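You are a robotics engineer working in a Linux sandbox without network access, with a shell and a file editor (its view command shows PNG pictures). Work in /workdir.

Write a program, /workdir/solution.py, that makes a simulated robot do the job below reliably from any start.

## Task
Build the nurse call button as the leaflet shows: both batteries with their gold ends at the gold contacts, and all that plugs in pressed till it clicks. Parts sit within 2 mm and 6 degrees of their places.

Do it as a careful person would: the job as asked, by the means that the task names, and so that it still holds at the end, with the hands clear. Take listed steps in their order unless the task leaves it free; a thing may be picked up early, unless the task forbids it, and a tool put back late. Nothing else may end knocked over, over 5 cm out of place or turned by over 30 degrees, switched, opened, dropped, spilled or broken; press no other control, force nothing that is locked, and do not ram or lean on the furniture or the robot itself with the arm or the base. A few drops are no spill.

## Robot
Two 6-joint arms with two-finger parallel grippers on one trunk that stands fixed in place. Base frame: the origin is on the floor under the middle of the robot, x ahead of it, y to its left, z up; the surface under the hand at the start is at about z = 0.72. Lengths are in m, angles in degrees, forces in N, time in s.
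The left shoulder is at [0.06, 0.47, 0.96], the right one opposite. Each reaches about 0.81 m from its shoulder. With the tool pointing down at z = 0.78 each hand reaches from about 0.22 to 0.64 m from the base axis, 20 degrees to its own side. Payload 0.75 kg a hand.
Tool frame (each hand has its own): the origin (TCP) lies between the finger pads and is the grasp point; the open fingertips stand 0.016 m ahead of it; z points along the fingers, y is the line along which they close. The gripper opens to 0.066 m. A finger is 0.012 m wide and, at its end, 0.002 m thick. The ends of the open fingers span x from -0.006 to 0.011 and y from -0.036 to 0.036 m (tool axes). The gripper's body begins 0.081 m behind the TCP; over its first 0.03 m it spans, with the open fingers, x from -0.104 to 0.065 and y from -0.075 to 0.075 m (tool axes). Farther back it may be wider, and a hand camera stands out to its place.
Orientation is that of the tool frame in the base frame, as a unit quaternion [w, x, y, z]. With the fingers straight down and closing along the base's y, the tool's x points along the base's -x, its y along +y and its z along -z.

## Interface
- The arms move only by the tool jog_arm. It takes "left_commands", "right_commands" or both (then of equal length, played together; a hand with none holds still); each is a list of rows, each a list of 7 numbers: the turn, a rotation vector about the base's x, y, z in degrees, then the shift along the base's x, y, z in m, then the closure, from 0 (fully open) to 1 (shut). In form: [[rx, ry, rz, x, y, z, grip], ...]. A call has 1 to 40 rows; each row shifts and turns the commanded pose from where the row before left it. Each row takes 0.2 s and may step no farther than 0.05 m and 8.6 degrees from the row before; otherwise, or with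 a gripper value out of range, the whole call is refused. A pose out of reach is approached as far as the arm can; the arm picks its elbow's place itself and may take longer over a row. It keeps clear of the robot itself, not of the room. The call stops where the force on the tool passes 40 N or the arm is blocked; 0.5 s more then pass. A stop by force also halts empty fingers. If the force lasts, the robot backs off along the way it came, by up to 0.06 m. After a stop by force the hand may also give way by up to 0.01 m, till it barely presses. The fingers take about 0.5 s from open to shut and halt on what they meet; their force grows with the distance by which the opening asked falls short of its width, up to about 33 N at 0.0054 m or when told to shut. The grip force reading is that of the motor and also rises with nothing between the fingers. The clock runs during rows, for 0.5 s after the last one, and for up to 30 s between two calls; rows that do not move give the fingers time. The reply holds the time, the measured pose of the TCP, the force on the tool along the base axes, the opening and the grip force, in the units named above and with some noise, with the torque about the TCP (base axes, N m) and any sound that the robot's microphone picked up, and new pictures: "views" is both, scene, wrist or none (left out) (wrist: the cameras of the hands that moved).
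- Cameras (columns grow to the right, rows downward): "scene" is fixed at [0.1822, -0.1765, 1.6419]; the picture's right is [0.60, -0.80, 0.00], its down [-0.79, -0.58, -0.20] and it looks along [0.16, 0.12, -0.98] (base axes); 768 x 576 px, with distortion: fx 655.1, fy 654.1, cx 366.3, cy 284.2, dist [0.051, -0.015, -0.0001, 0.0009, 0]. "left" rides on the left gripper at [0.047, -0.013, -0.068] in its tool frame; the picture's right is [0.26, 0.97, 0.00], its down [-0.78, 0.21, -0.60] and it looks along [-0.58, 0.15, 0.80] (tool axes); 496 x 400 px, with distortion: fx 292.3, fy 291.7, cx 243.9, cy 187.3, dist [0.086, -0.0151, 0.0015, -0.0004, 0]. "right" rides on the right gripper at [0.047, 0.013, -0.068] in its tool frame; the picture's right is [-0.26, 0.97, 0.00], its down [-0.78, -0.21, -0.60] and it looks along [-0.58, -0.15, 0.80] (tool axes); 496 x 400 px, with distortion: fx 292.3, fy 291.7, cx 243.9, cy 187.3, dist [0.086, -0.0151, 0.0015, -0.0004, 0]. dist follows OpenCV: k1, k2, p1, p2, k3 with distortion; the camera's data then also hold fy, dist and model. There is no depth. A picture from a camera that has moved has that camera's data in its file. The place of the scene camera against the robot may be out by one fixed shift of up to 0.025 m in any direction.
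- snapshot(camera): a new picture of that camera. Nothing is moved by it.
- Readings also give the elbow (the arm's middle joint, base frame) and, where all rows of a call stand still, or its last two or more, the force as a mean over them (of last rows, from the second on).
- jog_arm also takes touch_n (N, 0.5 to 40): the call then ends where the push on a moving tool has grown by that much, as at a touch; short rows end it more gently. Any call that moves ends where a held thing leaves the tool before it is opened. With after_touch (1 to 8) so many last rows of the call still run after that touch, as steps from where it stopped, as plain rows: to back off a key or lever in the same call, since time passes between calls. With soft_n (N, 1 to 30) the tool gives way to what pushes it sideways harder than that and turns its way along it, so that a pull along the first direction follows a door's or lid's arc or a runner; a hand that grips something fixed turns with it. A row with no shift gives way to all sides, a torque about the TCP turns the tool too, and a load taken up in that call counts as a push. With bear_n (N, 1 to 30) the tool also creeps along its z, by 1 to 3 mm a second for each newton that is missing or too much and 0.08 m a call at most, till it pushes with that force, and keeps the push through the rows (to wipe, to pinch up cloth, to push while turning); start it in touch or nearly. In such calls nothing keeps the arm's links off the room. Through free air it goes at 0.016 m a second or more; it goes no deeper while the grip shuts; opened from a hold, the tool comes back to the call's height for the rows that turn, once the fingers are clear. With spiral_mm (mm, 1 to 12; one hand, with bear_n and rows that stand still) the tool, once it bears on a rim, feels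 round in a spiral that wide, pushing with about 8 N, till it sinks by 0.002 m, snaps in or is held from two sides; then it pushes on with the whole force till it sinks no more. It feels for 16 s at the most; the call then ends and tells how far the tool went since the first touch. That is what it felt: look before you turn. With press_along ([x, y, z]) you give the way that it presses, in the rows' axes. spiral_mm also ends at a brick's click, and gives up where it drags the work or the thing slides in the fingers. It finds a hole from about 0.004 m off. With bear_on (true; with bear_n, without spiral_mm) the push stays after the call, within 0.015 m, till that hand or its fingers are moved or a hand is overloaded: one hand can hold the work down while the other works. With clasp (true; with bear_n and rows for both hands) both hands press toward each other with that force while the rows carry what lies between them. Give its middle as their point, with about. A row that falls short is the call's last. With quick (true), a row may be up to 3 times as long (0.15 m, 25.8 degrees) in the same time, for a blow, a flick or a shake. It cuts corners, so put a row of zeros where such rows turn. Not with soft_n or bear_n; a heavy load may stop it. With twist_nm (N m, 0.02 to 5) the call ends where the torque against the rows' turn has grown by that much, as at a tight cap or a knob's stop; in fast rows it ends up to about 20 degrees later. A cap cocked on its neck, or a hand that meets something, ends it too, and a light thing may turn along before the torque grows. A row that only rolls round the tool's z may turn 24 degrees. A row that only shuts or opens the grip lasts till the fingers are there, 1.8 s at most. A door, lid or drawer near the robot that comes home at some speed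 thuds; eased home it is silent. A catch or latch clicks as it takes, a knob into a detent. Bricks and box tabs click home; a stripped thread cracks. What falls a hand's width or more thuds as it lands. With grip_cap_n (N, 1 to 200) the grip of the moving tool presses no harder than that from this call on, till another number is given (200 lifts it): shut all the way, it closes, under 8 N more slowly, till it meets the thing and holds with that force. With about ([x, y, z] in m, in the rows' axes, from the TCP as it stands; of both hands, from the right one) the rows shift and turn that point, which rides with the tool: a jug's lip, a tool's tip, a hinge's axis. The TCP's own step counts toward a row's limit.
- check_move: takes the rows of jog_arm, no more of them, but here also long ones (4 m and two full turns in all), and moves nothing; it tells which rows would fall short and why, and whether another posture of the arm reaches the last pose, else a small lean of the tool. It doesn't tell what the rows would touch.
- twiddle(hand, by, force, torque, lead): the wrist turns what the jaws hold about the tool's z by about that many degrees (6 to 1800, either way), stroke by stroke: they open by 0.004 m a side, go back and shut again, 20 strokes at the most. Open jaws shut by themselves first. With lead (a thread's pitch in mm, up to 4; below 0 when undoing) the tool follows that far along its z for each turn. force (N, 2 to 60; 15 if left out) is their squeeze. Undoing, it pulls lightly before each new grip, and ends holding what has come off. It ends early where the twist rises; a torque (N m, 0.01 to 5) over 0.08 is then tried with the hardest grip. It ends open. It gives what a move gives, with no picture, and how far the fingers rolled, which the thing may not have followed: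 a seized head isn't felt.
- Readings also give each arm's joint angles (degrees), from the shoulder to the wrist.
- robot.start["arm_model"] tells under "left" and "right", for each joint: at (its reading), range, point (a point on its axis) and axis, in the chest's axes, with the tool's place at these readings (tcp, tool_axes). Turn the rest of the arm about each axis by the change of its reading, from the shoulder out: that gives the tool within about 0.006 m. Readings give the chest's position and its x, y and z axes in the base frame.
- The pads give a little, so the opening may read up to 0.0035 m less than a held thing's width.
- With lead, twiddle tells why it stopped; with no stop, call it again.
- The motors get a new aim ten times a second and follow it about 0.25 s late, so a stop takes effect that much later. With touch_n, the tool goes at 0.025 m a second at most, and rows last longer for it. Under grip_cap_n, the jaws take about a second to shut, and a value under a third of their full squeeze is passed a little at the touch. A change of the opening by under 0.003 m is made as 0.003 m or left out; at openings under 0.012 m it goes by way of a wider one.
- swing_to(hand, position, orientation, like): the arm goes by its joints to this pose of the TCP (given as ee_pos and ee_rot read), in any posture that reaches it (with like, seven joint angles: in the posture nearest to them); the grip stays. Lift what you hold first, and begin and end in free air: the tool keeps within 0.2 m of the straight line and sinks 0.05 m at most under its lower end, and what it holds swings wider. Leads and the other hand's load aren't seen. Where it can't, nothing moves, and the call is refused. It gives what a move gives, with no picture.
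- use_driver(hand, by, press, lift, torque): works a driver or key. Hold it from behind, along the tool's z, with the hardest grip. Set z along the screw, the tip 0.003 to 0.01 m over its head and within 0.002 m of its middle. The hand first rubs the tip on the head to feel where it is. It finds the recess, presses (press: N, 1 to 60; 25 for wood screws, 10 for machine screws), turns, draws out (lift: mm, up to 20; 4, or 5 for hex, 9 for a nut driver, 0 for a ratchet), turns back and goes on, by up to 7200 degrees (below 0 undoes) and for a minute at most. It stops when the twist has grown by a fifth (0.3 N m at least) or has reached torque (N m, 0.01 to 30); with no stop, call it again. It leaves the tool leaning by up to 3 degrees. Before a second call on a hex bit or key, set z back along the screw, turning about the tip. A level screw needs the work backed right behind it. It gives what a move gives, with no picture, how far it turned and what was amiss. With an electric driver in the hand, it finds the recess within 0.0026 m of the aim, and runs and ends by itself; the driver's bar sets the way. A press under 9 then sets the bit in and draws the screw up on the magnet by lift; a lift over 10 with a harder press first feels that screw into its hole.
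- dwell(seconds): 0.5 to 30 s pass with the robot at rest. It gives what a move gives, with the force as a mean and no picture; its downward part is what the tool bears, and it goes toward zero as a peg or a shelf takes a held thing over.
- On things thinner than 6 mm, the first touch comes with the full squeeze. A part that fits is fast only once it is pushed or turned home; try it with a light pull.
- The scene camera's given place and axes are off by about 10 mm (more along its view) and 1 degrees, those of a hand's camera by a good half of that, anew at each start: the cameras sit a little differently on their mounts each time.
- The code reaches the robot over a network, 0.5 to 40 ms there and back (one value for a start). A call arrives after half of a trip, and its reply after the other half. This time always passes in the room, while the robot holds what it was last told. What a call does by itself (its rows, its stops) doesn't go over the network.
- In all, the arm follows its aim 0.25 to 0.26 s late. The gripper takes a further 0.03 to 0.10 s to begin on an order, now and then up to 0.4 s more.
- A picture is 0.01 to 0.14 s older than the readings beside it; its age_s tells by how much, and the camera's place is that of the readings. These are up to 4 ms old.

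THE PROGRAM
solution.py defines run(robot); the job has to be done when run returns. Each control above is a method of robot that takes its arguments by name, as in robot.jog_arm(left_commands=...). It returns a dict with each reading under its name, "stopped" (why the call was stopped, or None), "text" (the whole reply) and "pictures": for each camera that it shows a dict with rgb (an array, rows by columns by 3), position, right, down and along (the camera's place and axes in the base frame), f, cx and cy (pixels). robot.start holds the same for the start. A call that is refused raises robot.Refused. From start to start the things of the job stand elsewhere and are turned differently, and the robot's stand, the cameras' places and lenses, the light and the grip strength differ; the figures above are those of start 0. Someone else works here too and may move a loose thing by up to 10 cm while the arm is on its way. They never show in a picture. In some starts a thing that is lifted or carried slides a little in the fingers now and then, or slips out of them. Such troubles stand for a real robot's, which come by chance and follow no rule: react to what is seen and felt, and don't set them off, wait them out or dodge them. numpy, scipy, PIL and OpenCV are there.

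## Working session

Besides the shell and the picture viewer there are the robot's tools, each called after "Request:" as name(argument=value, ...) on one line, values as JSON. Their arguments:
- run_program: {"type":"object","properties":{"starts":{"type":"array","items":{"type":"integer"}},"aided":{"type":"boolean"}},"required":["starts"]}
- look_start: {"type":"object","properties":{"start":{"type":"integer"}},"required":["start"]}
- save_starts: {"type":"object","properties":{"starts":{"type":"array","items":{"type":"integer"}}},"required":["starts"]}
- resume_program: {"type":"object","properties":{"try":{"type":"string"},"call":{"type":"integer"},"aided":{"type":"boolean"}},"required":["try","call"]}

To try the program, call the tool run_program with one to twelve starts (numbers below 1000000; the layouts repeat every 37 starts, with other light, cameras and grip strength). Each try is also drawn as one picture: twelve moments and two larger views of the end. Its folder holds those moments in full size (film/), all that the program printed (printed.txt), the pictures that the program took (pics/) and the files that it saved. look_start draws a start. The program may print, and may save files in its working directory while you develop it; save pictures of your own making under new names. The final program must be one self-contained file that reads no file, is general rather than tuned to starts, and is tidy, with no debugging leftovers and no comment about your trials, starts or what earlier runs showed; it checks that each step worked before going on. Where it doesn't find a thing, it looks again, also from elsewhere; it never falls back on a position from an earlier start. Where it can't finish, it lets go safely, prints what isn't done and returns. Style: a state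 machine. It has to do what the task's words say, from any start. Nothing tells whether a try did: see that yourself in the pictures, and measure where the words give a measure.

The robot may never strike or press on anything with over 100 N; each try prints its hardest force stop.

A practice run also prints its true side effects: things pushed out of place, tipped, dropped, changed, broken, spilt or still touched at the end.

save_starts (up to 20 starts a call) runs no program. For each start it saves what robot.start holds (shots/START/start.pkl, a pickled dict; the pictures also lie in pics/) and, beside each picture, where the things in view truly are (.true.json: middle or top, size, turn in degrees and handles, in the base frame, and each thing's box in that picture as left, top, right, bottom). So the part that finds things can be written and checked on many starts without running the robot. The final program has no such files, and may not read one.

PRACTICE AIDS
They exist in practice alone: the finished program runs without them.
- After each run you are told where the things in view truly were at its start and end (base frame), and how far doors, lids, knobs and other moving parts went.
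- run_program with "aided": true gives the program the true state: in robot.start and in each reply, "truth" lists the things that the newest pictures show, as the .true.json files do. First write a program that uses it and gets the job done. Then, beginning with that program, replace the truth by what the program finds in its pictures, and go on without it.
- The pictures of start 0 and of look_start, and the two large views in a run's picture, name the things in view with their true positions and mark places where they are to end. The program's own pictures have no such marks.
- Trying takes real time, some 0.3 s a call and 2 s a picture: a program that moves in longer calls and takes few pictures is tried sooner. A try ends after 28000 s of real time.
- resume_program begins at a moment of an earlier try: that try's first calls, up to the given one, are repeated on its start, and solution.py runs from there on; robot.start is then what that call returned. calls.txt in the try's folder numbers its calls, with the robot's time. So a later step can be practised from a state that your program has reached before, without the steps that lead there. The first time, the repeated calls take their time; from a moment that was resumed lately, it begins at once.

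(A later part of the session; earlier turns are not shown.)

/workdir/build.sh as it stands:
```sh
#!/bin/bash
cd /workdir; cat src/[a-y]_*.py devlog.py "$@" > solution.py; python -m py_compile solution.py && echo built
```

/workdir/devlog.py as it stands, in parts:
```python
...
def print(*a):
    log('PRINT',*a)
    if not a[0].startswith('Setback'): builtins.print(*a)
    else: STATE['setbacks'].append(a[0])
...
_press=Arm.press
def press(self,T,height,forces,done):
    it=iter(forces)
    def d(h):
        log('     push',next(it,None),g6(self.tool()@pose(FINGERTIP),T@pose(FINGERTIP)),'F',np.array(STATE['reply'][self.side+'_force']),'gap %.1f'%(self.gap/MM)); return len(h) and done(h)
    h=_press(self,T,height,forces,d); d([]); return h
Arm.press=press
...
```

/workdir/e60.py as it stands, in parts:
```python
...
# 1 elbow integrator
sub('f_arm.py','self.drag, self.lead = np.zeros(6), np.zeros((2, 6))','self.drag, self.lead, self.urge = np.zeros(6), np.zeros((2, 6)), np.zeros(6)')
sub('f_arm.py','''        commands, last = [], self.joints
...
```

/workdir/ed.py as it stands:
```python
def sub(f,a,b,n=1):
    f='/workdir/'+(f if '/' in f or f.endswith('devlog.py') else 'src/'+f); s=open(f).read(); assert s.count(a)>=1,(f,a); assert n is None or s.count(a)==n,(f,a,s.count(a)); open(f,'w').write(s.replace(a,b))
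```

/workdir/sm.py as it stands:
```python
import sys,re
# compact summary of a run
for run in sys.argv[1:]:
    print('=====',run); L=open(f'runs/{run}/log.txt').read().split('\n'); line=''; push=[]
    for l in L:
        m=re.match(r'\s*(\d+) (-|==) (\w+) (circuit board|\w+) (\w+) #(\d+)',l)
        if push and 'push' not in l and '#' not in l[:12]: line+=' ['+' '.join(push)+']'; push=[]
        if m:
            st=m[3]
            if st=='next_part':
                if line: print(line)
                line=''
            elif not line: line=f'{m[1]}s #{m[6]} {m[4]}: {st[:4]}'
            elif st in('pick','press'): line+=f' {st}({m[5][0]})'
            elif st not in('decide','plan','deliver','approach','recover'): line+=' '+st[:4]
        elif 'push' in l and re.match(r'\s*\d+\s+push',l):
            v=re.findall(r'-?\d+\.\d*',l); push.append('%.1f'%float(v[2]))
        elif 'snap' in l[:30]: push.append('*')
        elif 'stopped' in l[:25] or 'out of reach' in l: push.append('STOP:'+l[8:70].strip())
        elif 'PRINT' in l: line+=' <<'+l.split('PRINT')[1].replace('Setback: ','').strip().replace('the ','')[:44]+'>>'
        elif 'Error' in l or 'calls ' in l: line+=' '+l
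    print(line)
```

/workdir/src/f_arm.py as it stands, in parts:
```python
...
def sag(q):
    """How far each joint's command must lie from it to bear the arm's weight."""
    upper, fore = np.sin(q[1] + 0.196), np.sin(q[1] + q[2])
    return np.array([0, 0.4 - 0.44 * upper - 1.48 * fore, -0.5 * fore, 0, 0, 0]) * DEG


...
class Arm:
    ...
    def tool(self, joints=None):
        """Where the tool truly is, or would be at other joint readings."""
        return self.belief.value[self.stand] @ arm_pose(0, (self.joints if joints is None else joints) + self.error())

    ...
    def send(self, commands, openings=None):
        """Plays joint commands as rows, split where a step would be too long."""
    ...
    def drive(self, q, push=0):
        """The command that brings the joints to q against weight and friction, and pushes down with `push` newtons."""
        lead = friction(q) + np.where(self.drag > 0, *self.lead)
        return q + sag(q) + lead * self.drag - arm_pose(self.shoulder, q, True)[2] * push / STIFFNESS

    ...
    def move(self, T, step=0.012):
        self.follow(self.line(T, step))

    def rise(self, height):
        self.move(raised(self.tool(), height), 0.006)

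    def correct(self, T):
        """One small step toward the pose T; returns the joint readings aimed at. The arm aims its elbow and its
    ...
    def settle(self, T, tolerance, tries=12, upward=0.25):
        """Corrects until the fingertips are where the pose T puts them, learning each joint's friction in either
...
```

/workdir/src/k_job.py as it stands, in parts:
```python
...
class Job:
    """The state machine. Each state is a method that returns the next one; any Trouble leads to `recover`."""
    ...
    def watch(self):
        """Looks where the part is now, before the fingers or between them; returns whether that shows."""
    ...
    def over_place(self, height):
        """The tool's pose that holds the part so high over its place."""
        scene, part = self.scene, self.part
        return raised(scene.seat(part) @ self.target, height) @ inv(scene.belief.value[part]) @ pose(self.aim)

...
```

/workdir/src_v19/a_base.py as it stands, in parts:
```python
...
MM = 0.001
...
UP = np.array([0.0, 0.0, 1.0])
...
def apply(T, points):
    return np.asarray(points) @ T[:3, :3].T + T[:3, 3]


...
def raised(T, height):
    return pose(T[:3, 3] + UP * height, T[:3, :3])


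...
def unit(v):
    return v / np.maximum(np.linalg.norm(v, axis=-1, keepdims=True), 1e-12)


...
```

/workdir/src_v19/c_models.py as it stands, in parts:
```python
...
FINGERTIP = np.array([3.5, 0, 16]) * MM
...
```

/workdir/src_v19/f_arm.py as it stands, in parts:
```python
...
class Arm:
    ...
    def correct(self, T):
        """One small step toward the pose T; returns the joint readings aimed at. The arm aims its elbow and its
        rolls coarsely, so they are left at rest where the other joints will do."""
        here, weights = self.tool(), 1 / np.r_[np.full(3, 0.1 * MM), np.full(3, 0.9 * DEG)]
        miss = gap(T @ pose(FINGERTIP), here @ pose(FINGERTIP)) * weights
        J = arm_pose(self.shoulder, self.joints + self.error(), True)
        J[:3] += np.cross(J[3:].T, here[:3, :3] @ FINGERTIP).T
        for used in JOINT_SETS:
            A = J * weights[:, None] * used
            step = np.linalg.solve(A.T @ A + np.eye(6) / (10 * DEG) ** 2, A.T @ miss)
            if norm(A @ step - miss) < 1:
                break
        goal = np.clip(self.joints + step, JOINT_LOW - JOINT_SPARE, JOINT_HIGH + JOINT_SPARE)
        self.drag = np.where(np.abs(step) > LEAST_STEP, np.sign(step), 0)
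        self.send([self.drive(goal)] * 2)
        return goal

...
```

```bash
cd /workdir && python - <<'E'
from ed import sub
sub('devlog.py','def press(self,T,height,forces,done):','def press(self,T,height,forces,done,*a):')
sub('devlog.py','h=_press(self,T,height,forces,d);','h=_press(self,T,height,forces,d,*a);')
E
./build.sh; rm -rf runs/040_*/pics; python -m pyflakes solution.py 2>&1 | head -5; diff <(cat src_v19/[a-y]_*.py) <(cat src/[a-y]_*.py) | grep "^>" | cut -c1-170
```

```text
built
python3.13: No module named pyflakes
>         self.drag, self.lead, self.urge = np.zeros(6), np.zeros((2, 6)), np.zeros(6)
>         commands, last, self.urge = [], self.joints, np.zeros(6)
>         rolls coarsely, so they are left at rest where the other joints will do, and the elbow is urged on by what
>         it has lately missed."""
>         self.send([self.drive(goal) + self.urge] * 2)
>         self.urge[2] = 0.7 * self.urge[2] + 0.5 * (goal - self.joints)[2]
>     def press(self, T, height, forces, enough, play=1.5 * MM):
>         """Goes down to that height over the pose T and pushes on, harder step by step, keeping the wrist from
>         bending and giving way sideways by `play`, until the fingertips' trail about T is `enough`; then takes the
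>         force off. Returns the trail."""
>                 level = pose(T[:3, 3] + np.r_[np.clip(off[:2], -play, play), off[2]], T[:3, :3])
> SLIDING, WRENCHING = spread((0.8, 0.25, 1), (0.3, 0.7, 0.4)), spread((1, 0.3, 2), (0.5, 8, 1))
> 
> 
>         self.slide(part, SLIDING)
>     def slide(self, part, noise):
>         """Allows for the held part having slid or turned about the fingertips."""
>         self.belief.loosen(part, lever @ noise @ lever.T)
>     def measure(self, view, solids, others, locate, keys, tries, least, floor=0.15):
>         enough = best.support >= (least if best.surprise < 2 else max(least, 0.5)) and best.found >= 10
>         best.good = enough and (best.surprise < 6 or plain)
>     def track(self, view, thing, tries=6, least=0.5):
>         return self.measure(view, solids, others, lambda: self.pose(thing), self.keys(thing), tries, least, floor)
>     def cells(self, points):
>         return tuple(np.clip(cells[:, ::-1], 0, np.array(self.height.shape) - 1).T)
> 
>     def under(self, points):
>         return self.height[self.cells(points)] + self.frame[2, 3]
> def free_places(scene, part, attitudes):
>     """Poses in which the part, turned in one of these ways, lies on the work board clear of everything else."""
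>     room, grid = cv2.distanceTransform(free.astype(np.uint8), cv2.DIST_L2, 5) * CELL, apply(ground.frame, FIELD_GRID)
>     score = np.minimum(room - 0.8 * part.radius, 0.03) - 0.05 * norm(grid - scene.seat(part)[:3, 3])
>     score[room < 8 * MM + min(0.8 * part.radius, 0.028)] = -np.inf
>     ways = [pose(-R @ part.centre - UP * ((part.points - part.centre) @ R[2]).min(), R) for R in attitudes]
>     places = [pose(spot) @ way for spot in spots for way in ways]
>     return np.array([T for T in places if room[ground.cells(apply(T, part.points[::5]))].min() > 4 * MM]).reshape(-1, 4, 4)
>     places = free_places(scene, part, [R for _, choices in tilted_turns(angles, part.alike) for R in choices])
>     """A free place for the held part: upright if the hand can do that, else as the upright hand has it."""
>     places = free_places(scene, part, [spin @ R for R in (np.eye(3), DOWN @ hold[:3, :3]) for spin in turns(24)[:, :3, :3]])
>     drops = np.maximum(scene.pose(scene.mat)[2, 3] + 2 * MM - places[:, 2] @ inv(hold) @ np.r_[FINGERTIP, 1], 0)
>     places[:, 2, 3] += drops
>     costs = 4.0 * (tilt(places) > DEG) + drops / MM
>     index, _ = best_pose(arm, places @ inv(hold), opening, scene.obstacles(part), costs, 200)
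>     return None if index is None else places[index]
>         self.grip = self.roll = self.origin = self.target = self.aim = None
>         if part.clicked or part.seated or part.known and self.stands_in_place():
>         elif aside < 3 * MM and height < part.entry and lean < 22 * DEG and abs(turn) < 15 * DEG and not self.perched:
>         self.origin = inv(scene.pose(scene.mat)) @ scene.pose(part)
>         if part.topples and self.stands_in_place():
>             return self.withdraw
>         """Chooses any free place for the held part, or else the one that it came from."""
>         place = let_down(self.scene, self.arm, self.part, gaping(self.grip, 1.5 * MM))
>         self.target = self.origin if place is None else inv(self.scene.pose(self.scene.mat)) @ place
>         part = self.part
>         travel(self.scene, self.arm, self.over_place(part.entry + 0.028))
>         self.arm.move(self.over_place(part.entry + 0.005), 0.006)
>         return self.insert if self.watch() and part is self.due() or not self.misses else self.put_away
>         """Lines the part up with its place and pushes it in, starting again where the arm strays on the way down."""
>             trail = self.push(self.over_place(0), depth, forces, lambda trail: spare and strayed(trail) or insertion_failed(trail))
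>             if not strayed(trail):
>         if not part.clicked:
>             self.scene.slide(part, WRENCHING * part.topples)
>             felt = len(trail) > 0 and -3 * MM < trail[-1, 2] < part.steady - MM
>             if not (self.stands_in_place() if self.watch() else felt) and self.due() is not part.host:
>                 return self.withdraw
>         self.release()
>         return self.check
> 
>     def withdraw(self):
>         """Draws the part back out, to be aimed anew. One that has wedged brings its host along, and is left in it."""
>         part, arm, down = self.part, self.arm, self.arm.tool()
>         arm.rise(np.clip(part.entry + 0.005 - self.offset()[1], 0.005, 0.02))
>         if self.watch() and self.stands_in_place() or self.due() is part.host:
>             arm.move(down, 0.004)
>         return self.deliver
>         for amount, least in ((0.7, 0.4), (4, 0.65 if part.holder else 0.5)):
>                 scene.slide(part, SLIDING * amount ** 2)
>             if scene.track(view, part, 10, least).good:
>         most_aside, most_lean = (2.2, 22) if part.topples else (3, 12 if part.clicks else 3)
>         return aside < most_aside * MM and -7 * MM < height < part.steady and lean < most_lean * DEG
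>         shift = apply(T - seat, part.centre * (not part.topples))
>         clicks, play = self.rig.clicks, 0 if self.part.topples else 1.5 * MM
>             return self.arm.press(T, height, forces, lambda trail: self.rig.clicks > clicks or stuck(trail), play)
```

```bash
cd /workdir && python - <<'E'
from ed import sub
sub('f_arm.py','self.send([self.drive(goal) + self.urge] * 2)','self.send([self.drive(goal)] * 2)')
sub('f_arm.py','return q + sag(q) + lead * self.drag - arm_pose','return q + sag(q) + lead * self.drag + self.urge - arm_pose')
E
./build.sh
```

```text
built
```

Request:
run_program(starts=[3,32,17,19,21,22,23,28,35,36,29,33], aided=true)

```text
start 3: the program ran to its end; ended at 957 s after 544 calls; force stops 0; side effects: none; picture: runs/041_start3/film.png
truly, at the start (base frame, m): circuit board middle [0.545, 0.15, 0.741], turned -90.0 degrees; signal lamp middle [0.561, 0.008, 0.736], turned -53.0 degrees; round buzzer middle [0.442, 0.076, 0.735], turned 48.0 degrees; push switch middle [0.456, -0.06, 0.736], turned 11.0 degrees; radio module middle [0.352, 0.249, 0.735], turned -158.0 degrees; battery cell middle [0.531, -0.282, 0.736], turned -151.0 degrees; battery cell middle [0.331, -0.222, 0.736], turned 132.0 degrees; call unit cover middle [0.39, -0.035, 0.742], turned -90.0 degrees; round call key middle [0.324, -0.337, 0.733], turned -108.0 degrees; lamp lens middle [0.454, -0.1, 0.737], turned -102.0 degrees; purple work board middle [0.46, -0.035, 0.728], turned -90.0 degrees; call unit back middle [0.51, -0.035, 0.739], turned -90.0 degrees; call button leaflet middle [0.695, -0.035, 0.853], turned -90.0 degrees
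truly, at the end (base frame, m): circuit board middle [0.51, -0.007, 0.743], turned -90.0 degrees; push switch middle [0.51, -0.024, 0.748], turned 1.0 degrees; radio module middle [0.505, -0.047, 0.747], turned -88.0 degrees; call unit cover middle [0.51, -0.036, 0.748], turned -90.0 degrees; round call key middle [0.51, -0.024, 0.764], turned 71.0 degrees; lamp lens middle [0.509, 0.028, 0.764], turned 17.0 degrees
The call button is built.
calls 544 pics 126 real 1563 cpu 149 setbacks 0

start 32: the program ran to its end; ended at 1297 s after 661 calls; force stops 0; side effects: none; picture: runs/041_start32/film.png
truly, at the start (base frame, m): circuit board middle [0.595, 0.15, 0.741], turned -90.0 degrees; signal lamp middle [0.572, 0.075, 0.736], turned 155.0 degrees; round buzzer middle [0.504, 0.126, 0.735], turned 98.0 degrees; push switch middle [0.51, 0.155, 0.736], turned -90.0 degrees; radio module middle [0.355, 0.136, 0.726], turned 1.0 degrees; battery cell middle [0.56, -0.212, 0.736], turned 48.0 degrees; battery cell middle [0.502, -0.237, 0.736], turned 139.0 degrees; call unit cover middle [0.427, -0.02, 0.742], turned -60.0 degrees; round call key middle [0.365, -0.305, 0.733], turned -108.0 degrees; lamp lens middle [0.399, -0.144, 0.737], turned -146.0 degrees; purple work board middle [0.51, -0.035, 0.728], turned -90.0 degrees; call unit back middle [0.56, -0.035, 0.739], turned -90.0 degrees
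truly, at the end (base frame, m): circuit board middle [0.559, -0.006, 0.743], turned -90.0 degrees; push switch middle [0.559, -0.024, 0.749], turned 179.0 degrees; radio module middle [0.554, -0.047, 0.748], turned -88.0 degrees; call unit cover middle [0.559, -0.035, 0.748], turned -90.0 degrees; round call key middle [0.559, -0.023, 0.764], turned 99.0 degrees; lamp lens middle [0.559, 0.029, 0.764], turned -39.0 degrees
The call button is built.
calls 661 pics 169 real 2003 cpu 229 setbacks 5

start 17: the program ran to its end; ended at 874 s after 468 calls; force stops 0; side effects: none; picture: runs/041_start17/film.png
truly, at the start (base frame, m): circuit board middle [0.495, 0.1, 0.741], turned -90.0 degrees; signal lamp middle [0.307, 0.036, 0.736], turned -147.0 degrees; round buzzer middle [0.392, 0.086, 0.735], turned -5.0 degrees; push switch middle [0.405, -0.048, 0.736], turned 53.0 degrees; radio module middle [0.478, 0.19, 0.735], turned -144.0 degrees; battery cell middle [0.51, -0.28, 0.736], turned -57.0 degrees; battery cell middle [0.333, -0.335, 0.736], turned -107.0 degrees; call unit cover middle [0.34, -0.085, 0.742], turned -90.0 degrees; round call key middle [0.359, -0.22, 0.737], turned 16.0 degrees; lamp lens middle [0.303, -0.196, 0.737], turned -118.0 degrees; purple work board middle [0.41, -0.085, 0.728], turned -90.0 degrees; call unit back middle [0.46, -0.085, 0.739], turned -90.0 degrees; call button leaflet middle [0.649, -0.094, 0.853], turned -90.0 degrees
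truly, at the end (base frame, m): push switch middle [0.459, -0.074, 0.748], turned 90.0 degrees; radio module middle [0.454, -0.097, 0.747], turned -89.0 degrees; call unit cover middle [0.459, -0.086, 0.748], turned -90.0 degrees; round call key middle [0.459, -0.074, 0.764], turned -74.0 degrees; lamp lens middle [0.459, -0.022, 0.764], turned -28.0 degrees
The call button is built.
calls 468 pics 115 real 1447 cpu 167 setbacks 0

start 19: the program ran to its end; ended at 859 s after 446 calls; force stops 0; side effects: none; picture: runs/041_start19/film.png
truly, at the start (base frame, m): circuit board middle [0.545, 0.2, 0.741], turned -90.0 degrees; signal lamp middle [0.557, 0.126, 0.736], turned -89.0 degrees; round buzzer middle [0.428, 0.046, 0.735], turned 83.0 degrees; push switch middle [0.503, 0.193, 0.736], turned 25.0 degrees; radio module middle [0.476, 0.245, 0.735], turned -56.0 degrees; battery cell middle [0.42, -0.096, 0.736], turned 54.0 degrees; battery cell middle [0.482, -0.167, 0.736], turned -177.0 degrees; call unit cover middle [0.349, 0.017, 0.742], turned -86.0 degrees; round call key middle [0.531, -0.213, 0.737], turned 53.0 degrees; lamp lens middle [0.409, -0.185, 0.737], turned -123.0 degrees; purple work board middle [0.46, 0.015, 0.728], turned -90.0 degrees; call unit back middle [0.51, 0.015, 0.739], turned -90.0 degrees; call button leaflet middle [0.696, 0.006, 0.853], turned -90.0 degrees
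truly, at the end (base frame, m): circuit board middle [0.509, 0.044, 0.743], turned -90.0 degrees; push switch middle [0.509, 0.027, 0.748], turned -92.0 degrees; radio module middle [0.504, 0.004, 0.747], turned 91.0 degrees; call unit cover middle [0.509, 0.014, 0.748], turned -90.0 degrees; round call key middle [0.51, 0.026, 0.764], turned -7.0 degrees; lamp lens middle [0.51, 0.078, 0.764], turned -124.0 degrees
The call button is built.
calls 446 pics 108 real 1401 cpu 150 setbacks 0

start 21: the program ran to its end; ended at 1231 s after 748 calls; force stops 0; side effects: none; picture: runs/041_start21/film.png
truly, at the start (base frame, m): circuit board middle [0.545, 0.2, 0.741], turned -90.0 degrees; signal lamp middle [0.562, 0.281, 0.736], turned -4.0 degrees; round buzzer middle [0.465, 0.15, 0.735], turned -90.0 degrees; push switch middle [0.427, -0.019, 0.736], turned -20.0 degrees; radio module middle [0.431, 0.286, 0.735], turned -176.0 degrees; battery cell middle [0.341, -0.073, 0.736], turned -151.0 degrees; battery cell middle [0.334, -0.145, 0.736], turned 136.0 degrees; call unit cover middle [0.382, 0.103, 0.742], turned 69.0 degrees; round call key middle [0.524, -0.223, 0.737], turned 144.0 degrees; lamp lens middle [0.349, -0.023, 0.737], turned 159.0 degrees; purple work board middle [0.46, 0.015, 0.728], turned -90.0 degrees; call unit back middle [0.51, 0.015, 0.739], turned -90.0 degrees; call button leaflet middle [0.698, 0.013, 0.853], turned -90.0 degrees
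truly, at the end (base frame, m): circuit board middle [0.509, 0.044, 0.743], turned -90.0 degrees; push switch middle [0.509, 0.027, 0.748], turned -91.0 degrees; call unit cover middle [0.509, 0.015, 0.748], turned -90.0 degrees; lamp lens middle [0.51, 0.079, 0.764], turned -147.0 degrees
The call button is built.
calls 748 pics 183 real 1985 cpu 183 setbacks 3

start 22: the program ran to its end; ended at 853 s after 498 calls; force stops 0; side effects: none; picture: runs/041_start22/film.png
truly, at the start (base frame, m): circuit board middle [0.545, 0.2, 0.741], turned -90.0 degrees; signal lamp middle [0.393, 0.149, 0.736], turned -42.0 degrees; round buzzer middle [0.497, 0.154, 0.735], turned 47.0 degrees; push switch middle [0.443, 0.142, 0.736], turned -173.0 degrees; radio module middle [0.33, 0.226, 0.735], turned -150.0 degrees; battery cell middle [0.554, -0.192, 0.736], turned -5.0 degrees; battery cell middle [0.45, -0.218, 0.736], turned -54.0 degrees; call unit cover middle [0.419, 0.257, 0.742], turned -92.0 degrees; round call key middle [0.419, -0.115, 0.737], turned 89.0 degrees; lamp lens middle [0.347, -0.226, 0.737], turned 73.0 degrees; purple work board middle [0.46, 0.015, 0.728], turned -90.0 degrees; call unit back middle [0.51, 0.015, 0.739], turned -90.0 degrees; call button leaflet middle [0.695, 0.026, 0.853], turned -90.0 degrees
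truly, at the end (base frame, m): circuit board middle [0.51, 0.043, 0.743], turned -90.0 degrees; push switch middle [0.51, 0.026, 0.748], turned 0.0 degrees; call unit cover middle [0.51, 0.014, 0.748], turned -90.0 degrees; lamp lens middle [0.51, 0.078, 0.764], turned -145.0 degrees
The call button is built.
calls 498 pics 111 real 1459 cpu 115 setbacks 0

start 23: the program ran to its end; ended at 847 s after 467 calls; force stops 0; side effects: none; picture: runs/041_start23/film.png
truly, at the start (base frame, m): circuit board middle [0.495, 0.2, 0.741], turned -90.0 degrees; signal lamp middle [0.453, 0.22, 0.736], turned 167.0 degrees; round buzzer middle [0.394, 0.037, 0.735], turned -148.0 degrees; push switch middle [0.396, -0.004, 0.736], turned -78.0 degrees; radio module middle [0.336, 0.279, 0.735], turned -5.0 degrees; battery cell middle [0.454, -0.191, 0.736], turned 126.0 degrees; battery cell middle [0.279, -0.051, 0.736], turned 127.0 degrees; call unit cover middle [0.292, 0.086, 0.742], turned -92.0 degrees; round call key middle [0.396, -0.193, 0.737], turned 84.0 degrees; lamp lens middle [0.36, -0.102, 0.737], turned 3.0 degrees; call unit back middle [0.46, 0.015, 0.739], turned -90.0 degrees; purple work board middle [0.41, 0.015, 0.728], turned -90.0 degrees; call button leaflet middle [0.647, 0.016, 0.853], turned -90.0 degrees
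truly, at the end (base frame, m): circuit board middle [0.46, 0.044, 0.743], turned -90.0 degrees; push switch middle [0.46, 0.027, 0.748], turned -90.0 degrees; radio module middle [0.455, 0.004, 0.747], turned 90.0 degrees; call unit cover middle [0.459, 0.015, 0.748], turned -90.0 degrees; round call key middle [0.459, 0.027, 0.764], turned -127.0 degrees; lamp lens middle [0.46, 0.079, 0.764], turned 109.0 degrees
The call button is built.
calls 467 pics 117 real 1375 cpu 128 setbacks 1

start 28: the program ran to its end; ended at 944 s after 551 calls; force stops 0; side effects: none; picture: runs/041_start28/film.png
truly, at the start (base frame, m): circuit board middle [0.545, 0.15, 0.741], turned -90.0 degrees; signal lamp middle [0.39, 0.071, 0.736], turned -29.0 degrees; round buzzer middle [0.431, 0.137, 0.735], turned 9.0 degrees; push switch middle [0.474, 0.115, 0.736], turned 64.0 degrees; radio module middle [0.356, 0.114, 0.735], turned 151.0 degrees; battery cell middle [0.56, -0.284, 0.736], turned -25.0 degrees; battery cell middle [0.488, -0.24, 0.736], turned 119.0 degrees; call unit cover middle [0.39, -0.035, 0.742], turned -90.0 degrees; round call key middle [0.373, -0.169, 0.737], turned -132.0 degrees; lamp lens middle [0.408, -0.226, 0.737], turned -110.0 degrees; purple work board middle [0.46, -0.035, 0.728], turned -90.0 degrees; call unit back middle [0.51, -0.035, 0.739], turned -90.0 degrees; call button leaflet middle [0.699, -0.024, 0.853], turned -90.0 degrees
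truly, at the end (base frame, m): circuit board middle [0.509, -0.007, 0.743], turned -90.0 degrees; push switch middle [0.509, -0.024, 0.748], turned 90.0 degrees; radio module middle [0.504, -0.047, 0.747], turned -91.0 degrees; call unit cover middle [0.509, -0.036, 0.748], turned -90.0 degrees; round call key middle [0.509, -0.024, 0.764], turned 17.0 degrees; lamp lens middle [0.509, 0.028, 0.764], turned -54.0 degrees
The call button is built.
calls 551 pics 129 real 1570 cpu 127 setbacks 1

start 35: the program ran to its end; ended at 1020 s after 543 calls; force stops 0; side effects: none; picture: runs/041_start35/film.png
truly, at the start (base frame, m): circuit board middle [0.545, 0.2, 0.741], turned -90.0 degrees; signal lamp middle [0.567, 0.022, 0.736], turned -65.0 degrees; round buzzer middle [0.458, 0.088, 0.735], turned -159.0 degrees; push switch middle [0.446, 0.152, 0.736], turned -68.0 degrees; radio module middle [0.462, 0.215, 0.735], turned 176.0 degrees; battery cell middle [0.546, -0.191, 0.736], turned 111.0 degrees; battery cell middle [0.331, -0.179, 0.736], turned -117.0 degrees; call unit cover middle [0.371, -0.002, 0.742], turned 103.0 degrees; round call key middle [0.549, -0.109, 0.737], turned 28.0 degrees; lamp lens middle [0.486, -0.201, 0.737], turned 145.0 degrees; purple work board middle [0.46, 0.015, 0.728], turned -90.0 degrees; call unit back middle [0.51, 0.015, 0.739], turned -90.0 degrees; call button leaflet middle [0.695, 0.015, 0.853], turned -90.0 degrees
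truly, at the end (base frame, m): circuit board middle [0.51, 0.044, 0.743], turned -90.0 degrees; push switch middle [0.51, 0.027, 0.748], turned 0.0 degrees; call unit cover middle [0.51, 0.015, 0.748], turned -90.0 degrees; round call key middle [0.51, 0.027, 0.764], turned 0.0 degrees; lamp lens middle [0.51, 0.079, 0.764], turned 75.0 degrees
The call button is built.
calls 543 pics 128 real 1721 cpu 199 setbacks 3

start 36: the program ran to its end; ended at 1017 s after 614 calls; force stops 0; side effects: none; picture: runs/041_start36/film.png
truly, at the start (base frame, m): circuit board middle [0.495, 0.2, 0.741], turned -90.0 degrees; signal lamp middle [0.352, 0.173, 0.736], turned 100.0 degrees; round buzzer middle [0.405, 0.07, 0.735], turned 55.0 degrees; push switch middle [0.397, 0.111, 0.736], turned -124.0 degrees; radio module middle [0.428, 0.244, 0.735], turned -137.0 degrees; battery cell middle [0.44, -0.204, 0.736], turned -159.0 degrees; battery cell middle [0.34, -0.133, 0.736], turned -119.0 degrees; call unit cover middle [0.312, 0.049, 0.742], turned -108.0 degrees; round call key middle [0.265, -0.256, 0.733], turned -122.0 degrees; lamp lens middle [0.344, -0.181, 0.737], turned 83.0 degrees; call unit back middle [0.46, 0.015, 0.739], turned -90.0 degrees; purple work board middle [0.41, 0.015, 0.728], turned -90.0 degrees; call button leaflet middle [0.645, 0.015, 0.853], turned -90.0 degrees
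truly, at the end (base frame, m): call unit cover middle [0.46, 0.015, 0.748], turned -90.0 degrees; round call key middle [0.46, 0.027, 0.764], turned 169.0 degrees; lamp lens middle [0.46, 0.079, 0.764], turned -159.0 degrees
The call button is built.
calls 614 pics 143 real 1610 cpu 157 setbacks 3

start 29: the program ran to its end; ended at 1480 s after 766 calls; force stops 0; side effects: none; picture: runs/041_start29/film.png
truly, at the start (base frame, m): circuit board middle [0.545, 0.2, 0.741], turned -90.0 degrees; signal lamp middle [0.354, 0.28, 0.736], turned 123.0 degrees; round buzzer middle [0.491, 0.138, 0.735], turned -57.0 degrees; push switch middle [0.49, 0.195, 0.736], turned -87.0 degrees; radio module middle [0.312, 0.028, 0.726], turned 66.0 degrees; battery cell middle [0.373, -0.218, 0.736], turned 163.0 degrees; battery cell middle [0.523, -0.234, 0.736], turned -149.0 degrees; call unit cover middle [0.388, 0.062, 0.742], turned -96.0 degrees; round call key middle [0.35, -0.154, 0.737], turned -177.0 degrees; lamp lens middle [0.441, -0.206, 0.737], turned -54.0 degrees; purple work board middle [0.46, 0.015, 0.728], turned -90.0 degrees; call unit back middle [0.51, 0.015, 0.739], turned -90.0 degrees; call button leaflet middle [0.695, 0.015, 0.853], turned -90.0 degrees
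truly, at the end (base frame, m): call unit cover middle [0.509, 0.015, 0.748], turned -90.0 degrees; round call key middle [0.509, 0.027, 0.764], turned -160.0 degrees; lamp lens middle [0.509, 0.079, 0.764], turned -105.0 degrees
The call button is built.
calls 766 pics 180 real 2356 cpu 270 setbacks 6

start 33: the program ran to its end; ended at 1081 s after 581 calls; force stops 0; side effects: none; picture: runs/041_start33/film.png
truly, at the start (base frame, m): circuit board middle [0.495, 0.05, 0.741], turned -90.0 degrees; signal lamp middle [0.478, -0.023, 0.736], turned -140.0 degrees; round buzzer middle [0.402, -0.061, 0.735], turned 54.0 degrees; push switch middle [0.431, 0.007, 0.736], turned -13.0 degrees; radio module middle [0.267, 0.039, 0.726], turned -52.0 degrees; battery cell middle [0.456, -0.322, 0.736], turned -1.0 degrees; battery cell middle [0.418, -0.378, 0.736], turned -161.0 degrees; call unit cover middle [0.34, -0.135, 0.742], turned -90.0 degrees; round call key middle [0.264, -0.092, 0.733], turned -79.0 degrees; lamp lens middle [0.435, -0.273, 0.737], turned 154.0 degrees; call unit back middle [0.46, -0.135, 0.739], turned -90.0 degrees; purple work board middle [0.41, -0.135, 0.728], turned -90.0 degrees; call button leaflet middle [0.645, -0.135, 0.853], turned -90.0 degrees
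truly, at the end (base frame, m): circuit board middle [0.459, -0.107, 0.743], turned -90.0 degrees; signal lamp middle [0.459, -0.072, 0.749], turned 2.0 degrees; round buzzer middle [0.459, -0.096, 0.749], turned 90.0 degrees; push switch middle [0.459, -0.124, 0.748], turned 0.0 degrees; radio module middle [0.454, -0.147, 0.748], turned 87.0 degrees; call unit cover middle [0.459, -0.135, 0.748], turned -90.0 degrees; round call key middle [0.459, -0.123, 0.764], turned -7.0 degrees; lamp lens middle [0.459, -0.071, 0.764], turned -56.0 degrees; purple work board middle [0.41, -0.135, 0.728], turned -90.0 degrees
The call button is built.
calls 581 pics 134 real 1764 cpu 211 setbacks 3
```

```bash
cd /workdir && cp -r src src_v20 && python sm.py $(ls runs | grep "^041") | grep -v "insp$" | grep -v "exam pick(.) inse \[[^]]*\* [^]]*\] chec$" | grep -v "board: exam pick(.) inse \[[^]]*\] chec$" | grep -v ": sear$\|: sear exam$" | cut -c1-420
```

```text
===== 041_start17
868s #467 key: fini <<The call button is built.>>  874 calls 468 pics 115 real 1447 cpu 167 setbacks 0
===== 041_start19
418s #174 switch: exam pick(l) inse [5.8 4.9] [3.0 0.7 -1.2 * -4.9 -4.8] chec
686s #335 lens: exam pick(r) set_ [1.2 -0.3] exam pick(l) inse [3.7 3.8] [3.7 3.7] [3.2 -0.9 -1.1 * -2.1 -1.7] chec
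799s #408 key: exam pick(r) inse [4.9 4.7] [5.0 0.9 * -0.2 -0.3] chec
853s #445 key: fini <<The call button is built.>>  859 calls 446 pics 108 real 1401 cpu 150 setbacks 0
===== 041_start21
94s #21 circuit board: exam pick(l) inse [7.1 7.5] [7.3 7.6] [7.3 7.3 7.1] with inse [7.2 6.4] [7.4 7.6] [7.3 7.3 7.1] with inse [6.8 7.2] [6.7 7.1] [6.2 6.3 0.4] chec
288s #159 lamp: exam pick(l) inse [5.6 5.6] [3.8 3.0 1.1 * -2.2 -2.0] chec
342s #192 radio: exam <<radio is not where it was.>>
664s #366 radio: insp pick(l) stra chec
764s #432 lens: exam pick(l) inse [3.8 3.5 3.3 3.1 3.2] with inse [5.6 3.4 3.2 3.1 3.7] with inse [4.4 0.8 -0.3 -0.3 -0.5 1.5] with <<lens does not go in.>> set_ [0.7 0.8] exam
852s #506 lens: exam pick(l) inse [2.6 2.0 -0.1 -0.5 -0.8 -0.3] with inse [4.6 4.3 4.0 2.6 2.5 3.0] with inse [4.6 4.3 3.9 3.9 4.4] with <<lens does not go in.>> set_ [6.0 6.3] exam
984s #600 lens: exam pick(l) set_ [-0.1 -0.2] exam pick(l) set_ [0.7 -0.4] exam pick(l) inse [5.2 3.1 3.0 2.9 3.0] with inse [3.1 -0.3 -0.6 -0.8 * -1.5 -0.8] chec
1165s #704 key: exam pick(r) inse [4.3 4.4] [1.8 0.9 0.7 -0.2 * -0.8 -0.5] chec
1224s #747 key: fini <<The call button is built.>> 1231 calls 748 pics 183 real 1985 cpu 183 setbacks 3
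===== 041_start22
70s #19 circuit board: exam pick(l) inse [6.9 7.4] [6.2 5.7] [6.9 6.6 7.2] with inse [7.1 7.3] [1.1 0.2 0.6] chec
684s #395 lens: exam pick(r) set_ [0.6 0.1] exam pick(l) inse [5.6 5.5] [3.0 0.5 0.2 * -0.9 -0.4] chec
845s #497 key: fini <<The call button is built.>>  853 calls 498 pics 111 real 1459 cpu 115 setbacks 0
===== 041_start23
132s #36 circuit board: exam pick(l) inse [6.5 6.5] [6.8 6.8] [0.1 -0.1 -0.1] chec
369s #193 switch: exam <<switch is not where it was.>>
569s #308 radio: insp pick(l) stra chec
675s #375 lens: exam pick(l) inse [3.0 -1.2 -5.6 -5.6] chec insp press(l) [1.4 0.8 0.6 * -0.3 -0.0] chec
838s #466 key: fini <<The call button is built.>>  847 calls 467 pics 117 real 1375 cpu 128 setbacks 1
===== 041_start28
69s #19 circuit board: exam pick(l) inse [6.7 6.5] [6.7 6.6] [2.7 2.7 2.5] with inse [5.0 5.0] [6.8 6.8] [0.7 0.5 0.6] chec
308s #174 radio: exam
469s #247 switch: exam pick(l) set_ [0.6 0.2] exam pick(r) <<switch is not where it was.>>
738s #420 lens: exam pick(r) set_ [0.8 1.0] exam pick(l) inse [6.0 5.4] [4.0 3.7] [4.0 1.9 -0.5 -0.9 -0.9 -0.6] chec insp press(l) [2.2 1.5 0.3 * -0.3 0.2] chec
935s #550 key: fini <<The call button is built.>>  944 calls 551 pics 129 real 1570 cpu 127 setbacks 1
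===== 041_start29
97s #21 circuit board: exam pick(l) inse [6.6 6.9] [6.3 5.5] [6.8 1.3 -0.1] chec
294s #137 radio: exam <<radio is not where it was.>>
305s #140 radio: sear exam pick(r) set_ [0.6 0.4] exam pick(r) set_ [0.9 0.6] exam pick(r) inse [5.6 4.9] [4.4 3.7 1.8 * -1.6 -1.4] chec
519s #251 switch: exam pick(l) inse [3.6 2.5 2.3 2.0 2.4] chec insp exam pick(r) <<fingers did not close on switch as they shou>>
637s #307 switch: exam pick(l) set_ [4.9 5.0] exam <<switch is not where it was.>>
748s #345 switch: sear <<switch is nowhere to be seen.>>
778s #352 circuit board: insp exam <<circuit board is not where it was.>>
799s #361 circuit board: exam pick(l) inse [5.7 5.7] [5.5 5.8] [-0.1 -0.5 -0.4] chec
878s #416 switch: sear exam <<switch is not where it was.>>
1266s #631 lens: exam pick(r) set_ [1.0 1.2] exam pick(l) inse [5.2 5.2] [5.1 5.2] [4.9 1.4 0.6 0.4 0.1 * -0.2] chec
1471s #765 key: fini <<The call button is built.>> 1480 calls 766 pics 180 real 2356 cpu 270 setbacks 6
===== 041_start3
89s #21 circuit board: exam pick(l) inse [4.7 3.5] [5.7 5.6] [-0.8 -1.2 -1.3] chec
251s #116 lamp: exam pick(l) set_ [2.1 2.0] exam pick(l) inse [7.0 6.8] [7.2 6.7] [7.3 6.2 5.0 2.8 * -0.4 -0.4] chec
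743s #408 lens: exam pick(r) set_ [0.7 -0.6] exam pick(l) inse [0.9 0.5 0.5 0.4 0.4 0.7] chec insp press(l) [1.8 1.3 * 0.5 0.7] chec
865s #491 key: exam pick(r) inse [4.2 4.0] [4.2 4.2] [5.3 -0.1 * -1.0 -0.8] chec
951s #543 key: fini <<The call button is built.>>  957 calls 544 pics 126 real 1563 cpu 149 setbacks 0
===== 041_start32
107s #27 radio: sear exam <<radio is not where it was.>>
410s #173 radio: exam <<radio is not where it was.>>
436s #180 radio: sear exam <<radio is not where it was.>>
463s #189 radio: sear exam <<radio is not where it was.>>
513s #205 radio: exam pick(l) set_ [1.1 1.1] exam pick(l) set_ [0.5 0.5] exam
652s #270 radio: exam pick(r) inse [5.4 4.9 3.9 2.8 1.3 -0.1] chec press(r) [3.3 * 1.4 1.4] chec
754s #331 switch: sear exam pick(l) set_ [0.5 0.6] exam pick(r) inse [6.0 4.7] [4.5 4.4 3.1 * 0.2 -0.1] chec
974s #477 cover: exam pick(r) [STOP:#496 stopped in row 5 (right hand): the held thing left the to] <<part slipped out of right hand.>>
1094s #541 lens: exam pick(r) set_ [-0.4 -1.7] exam pick(l) inse [0.3 -6.1 -5.5] chec insp press(l) [2.4 1.8 * 0.6 1.5] chec
1288s #660 key: fini <<The call button is built.>> 1297 calls 661 pics 169 real 2003 cpu 229 setbacks 5
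===== 041_start33
119s #27 radio: sear exam <<radio is not where it was.>>
157s #36 circuit board: exam pick(l) set_ [4.0 3.9] exam pick(r) inse [1.5 0.3 0.2] chec
369s #138 lamp: exam <<lamp is not where it was.>>
384s #141 lamp: exam <<lamp is not where it was.>>
512s #212 radio: exam pick(l) set_ [3.6 3.6] exam pick(l) set_ [1.7 1.6] exam pick(r) inse [6.5 6.5] [5.3 5.0 4.5 2.3 * -1.3 -1.3] chec
721s #316 switch: exam pick(r) inse [6.2 5.8] [6.6 5.7] [6.2 5.6 4.2 3.4 * 0.2 0.1] chec
1075s #580 key: fini <<The call button is built.>> 1081 calls 581 pics 134 real 1764 cpu 211 setbacks 3
===== 041_start35
131s #29 buzzer: sear exam <<buzzer is not where it was.>>
190s #40 circuit board: exam pick(l) inse [6.7 6.9] [6.7 7.1] [6.3 6.2 1.5] chec
266s #87 buzzer: sear exam <<buzzer is not where it was.>>
724s #357 cover: exam pick(l) set_ [0.2 0.3] exam pick(l) [STOP:#403 stopped in row 6 (left hand): the held thing left the too] <<part slipped out of left hand.>>
957s #501 key: exam pick(r) inse [4.8 2.4] [4.9 4.1] [4.7 1.6 * -0.5 -0.6] chec
1013s #542 key: fini <<The call button is built.>> 1020 calls 543 pics 128 real 1721 cpu 199 setbacks 3
===== 041_start36
128s #33 circuit board: exam pick(l) inse [6.8 6.9] [6.7 6.9] [6.7 6.6 6.7] with inse [6.8 7.0] [7.0 7.0] [6.9 7.0 7.2] with inse [6.5 6.7] [6.7 6.8] [6.7 6.4 6.6] with <<circuit board does not go in.>> set_ [4.2 4.4] exam pick(l) inse [5.0 4.2] [4.0 -0.2 -1.8] chec
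332s #186 buzzer: exam pick(l) inse [6.7 6.5] [5.4 4.7 3.1 * -0.4 0.5] chec
389s #224 lamp: exam pick(l) inse [6.0 6.0] [5.2 2.9 * -0.3 -0.2] chec
445s #269 radio: exam pick(l) <<radio is not where it was.>>
472s #278 radio: exam <<radio is not where it was.>>
785s #471 lens: exam pick(r) set_ [2.1 0.3] exam pick(l) inse [5.5 5.5] [5.0 5.1] [5.1 4.9 4.8 4.8 5.0] with inse [3.6 1.9 * 0.3 0.6] chec
1011s #613 key: fini <<The call button is built.>> 1017 calls 614 pics 143 real 1610 cpu 157 setbacks 3
```

```bash
cd /workdir && for s in 21 36 22; do awk '/- insert circuit board/{c++} c>=1' runs/041_start$s/log.txt | grep "settle\|push" | head -14 | cut -c1-120; echo; done; for s in 1 14 2; do awk '/- insert circuit board/{c++} c>=1' runs/036_start$s/log.txt | grep "settle\|push" | head -4 | cut -c1-120; echo; done
```

```text
 152    settle [ 1.7 -1.5 -0.1] -> [-0.1  0.2 -0.6] [-0.2 -0.1  0.1] 1
 153      push 3 [ 2.9 -2.4  7.1] [-0.2 -0.7  0.2] F [-4.6  5.2  8.1] gap 34.9
 154      push 6 [ 2.6 -1.9  7.5] [-0.1 -0.6  0.1] F [ 1.4 -0.7  1.1] gap 34.9
 157    settle [-2.6  1.9  0.5] -> [ 0.2 -0.1 -0. ] [-0.3 -0.2  0.2] 3
 158      push 3 [ 2.7 -1.9  7.3] [ 0.  -0.6  0.1] F [-5.9  4.2  7. ] gap 34.9
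 159      push 6 [ 2.7 -2.   7.6] [ 0.1 -0.5  0. ] F [-1.1  0.6  1.6] gap 34.9
 163    settle [-2.7  2.   0.4] -> [ 0.4 -0.1 -1.3] [-0.6 -0.4  0.3] 4
 164      push 3 [ 1.7 -1.5  7.3] [ 0.3 -0.1 -0.3] F [-5.7  5.9 10. ] gap 34.9
 165      push 6 [ 2.5 -1.9  7.3] [ 0.2 -0.1 -0.2] F [-9.8  7.7  7.9] gap 34.9
 167      push None [ 5.  -2.   7.1] [ 0.5 -1.1 -0.3] F [ 8.6 -7.2  3.3] gap 34.9
 177    settle [ 0.8 -1.2 -0.9] -> [ 0.1 -0.3 -0.6] [-0.3 -0.1 -0.1] 4
 178      push 3 [ 1.6 -1.4  7.2] [ 0.  -0.4  0.3] F [-8.9  7.8 10.4] gap 34.9
 179      push 6 [0.  0.2 6.4] [ 0.6 -0.2  0. ] F [-6.4  4.   0.5] gap 34.9
 182    settle [-0.  -0.2  1.6] -> [-0.1  0.5 -0.1] [-0.6  0.3  0.3] 4

 180    settle [ 1.3  1.3 -2.4] -> [0.3 0.1 0.9] [-0.1 -0.2  0.1] 2
 180      push 3 [ 2.6 -2.9  6.8] [-0.3 -0.3 -0. ] F [-8.3  8.3 10.2] gap 34.8
 181      push 6 [ 2.5 -2.9  6.9] [-0.3 -0.2 -0.2] F [-3.7  4.1  3.3] gap 34.8
 184    settle [-2.5  2.9  1.1] -> [ 0.2 -0.5  0.1] [-0.6 -0.6  0.3] 3
 185      push 3 [ 2.  -1.8  6.7] [ 0.1  0.1 -0.2] F [-3.6  3.8  8.2] gap 34.8
 186      push 6 [ 1.5 -1.5  6.9] [ 0.1  0.2 -0.2] F [-2.6  2.2  2.1] gap 34.8
 191    settle [-1.5  1.5  1.1] -> [ 0.7  0.1 -0.1] [-0.6 -0.6  0.4] 6
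 192      push 3 [ 3.8 -2.1  6.7] [-0.1 -0.  -0. ] F [-6.7  6.8  9.5] gap 34.8
 193      push 6 [ 4.9 -3.1  6.6] [-0.3 -0.3  0.1] F [ 4.4 -4.3  9.7] gap 34.8
 196      push None [ 5.1 -2.8  6.7] [-0.1 -0.5 -0.2] F [ 0.7 -1.5  2.4] gap 34.8
 202    settle [ 0.7 -1.8  0.7] -> [-0.1  0.  -0.9] [-0.2 -0.1 -0.3] 1
 203      push 3 [ 1.2 -1.3  6.8] [-0.2 -0.1  0.3] F [-9.4  9.3 11.1] gap 34.8
 204      push 6 [ 1.1 -1.4  7. ] [-0.2  0.1  0.2] F [ 0.2 -0.8  2.7] gap 34.8
 209    settle [-1.1  1.4  1. ] -> [ 0.2 -0.5 -0.1] [-0.1 -0.6 -0.1] 5

 134    settle [-0.5 -0.1 -5.7] -> [ 0.4 -0.5  0.3] [-0.6 -0.3  0.3] 5
 135      push 3 [ 1.8 -0.9  6.9] [ 0.4 -0.4 -0.1] F [-8.6  6.8  7.9] gap 34.7
 136      push 6 [2.1 0.3 7.4] [ 0.7 -0.4 -0.3] F [ 4.9 -3.7 -0.3] gap 34.7
 142    settle [-2.1 -0.3  0.6] -> [ 0.6 -0.3  0.2] [-0.4 -0.6  0.2] 7
 143      push 3 [ 1.6 -1.1  6.2] [ 0.1 -0.   0.1] F [-3.7  4.1  7.4] gap 34.7
 144      push 6 [0.9 0.8 5.7] [ 0.7 -0.1 -0.4] F [-5.2  2.3  1.7] gap 34.7
 151    settle [-0.9 -0.8  2.3] -> [ 0.7 -0.2 -1. ] [-0.7 -0.6  0.6] 7
 152      push 3 [ 2.1 -0.8  6.9] [ 0.5 -0.1 -0.6] F [-8.4  6.4  7.4] gap 34.7
 153      push 6 [ 4.7 -2.6  6.6] [ 0.1 -0.7 -0.2] F [ 7.  -4.1  5.9] gap 34.7
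 155      push None [ 4.9 -1.7  7.2] [ 0.5 -1.1 -0.6] F [ 0.4 -1.5  1.8] gap 34.7
 166    settle [-0.2  0.4 -4.2] -> [ 0.3 -0.2 -2. ] [-0.2 -0.5  0.3] 5
 167      push 3 [ 2.1 -1.   7.1] [ 0.  -0.1 -0. ] F [-6.8  7.   6.5] gap 34.7
 168      push 6 [ 1.8 -0.1  7.3] [ 0.3 -0.1 -0.3] F [-6.2  4.   3.1] gap 34.7
 173    settle [-1.8  0.1  0.7] -> [-0.5  0.1 -1.9] [-0.5 -0.4  0.6] 6

 250    settle [-1.8  2.3 -2.8] -> [-0.7 -0.4 -0.2] [0.5 0.3 0.2] 6
 251      push 3 [1.9 0.5 3.3] [-0.4 -0.7 -0.4] F [4.4 1.1 6.7] gap 4.4
 253      push 6 [0.3 0.3 3.1] [-0.4 -0.2  0.7] F [-5.6 -5.7  7.3] gap 4.4
 255      push None [-0.2  0.1  2.3] [-0.7 -0.3  1.5] F [1.3 1.3 4.5] gap 4.4

 292    settle [2.8 2.6 0.3] -> [0.1 0.  0.1] [0.3 0.7 0.1] 2
 293      push 3 [-0.5 -0.1  0.3] [-0.  -0.6 -0.1] F [-3.8 -1.6  6.5] gap 11.2
 295      push 6 [-0.4 -0.4  0. ] [-0.4 -0.   0.6] F [-5.5 -2.2  6.8] gap 11.2
 297      push None [-0.3 -0.4 -0.1] [-0.6 -0.3  1.1] F [-0.1  1.4  4.3] gap 11.2

 190    settle [ 0.8 -0.7  1.5] -> [ 0.1 -0.2  1.2] [-0.  -0.1  0.1] 1
 190      push 3 [ 0.2 -0.7 -0.3] [ 0.  -0.4 -0. ] F [-4.5  5.6  7. ] gap 5.3
 192      push 6 [ 0.5 -0.9 -0.3] [ 0.2 -0.1 -0.1] F [-8.8  7.5  9.5] gap 5.3
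 194      push None [ 0.7 -1.1 -0.4] [ 0.   0.1 -0.1] F [1.1 0.  3.8] gap 5.3
```

```bash
cd /workdir && cat > ph.py <<'E'

def step_to(self,T,n):
    cmds=[]; s=self.send
    self.send=lambda c,o=None: cmds.append(c)
    u=self.urge.copy(); g=self.correct(T); self.urge=u; del self.send
    self.send([self.drive(q) for q in np.linspace(self.joints,g,n+1)]+[self.drive(g)])
def insert(self):
    part,arm=self.part,self.arm; R={}
    for k in range(8):
        for v in range(4):
            arm.move(self.over_place(part.entry+.006),.006)
            if v==0: self.watch()
            T=self.over_place(0); m=arm.settle(self.over_place(part.entry+2*MM),.35*MM); h=lambda: apply(arm.tool()-T,FINGERTIP)
            h0=h()
            if v==0: arm.correct(T)
            elif v==1: arm.correct(raised(T,.0035))
            elif v==2: step_to(arm,raised(T,.0035),2)
            else:
                for _ in range(4):
                    step_to(arm,raised(T,h()[2]-.002),1)
                    if h()[2]<.005: break
            e=h(); rad=unit((T[:3,3]-arm.shoulder)*(1,1,0)); R.setdefault(v,[]).append((e[2]/MM,e@rad/MM,e@np.cross(UP,rad)/MM,h0[2]/MM))
            arm.rise(.008)
    for v,r in R.items(): r=np.array(r); builtins.print(v,int((r[:,0]<5.3).sum()),'z',r[:,0],'rad',r[:,1].mean().round(1),r[:,1].std().round(1),'tan',r[:,2].std().round(1))
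    self.finish=lambda:None
    return None
Job.insert=insert
E
./build.sh ph.py
```

```text
built
```

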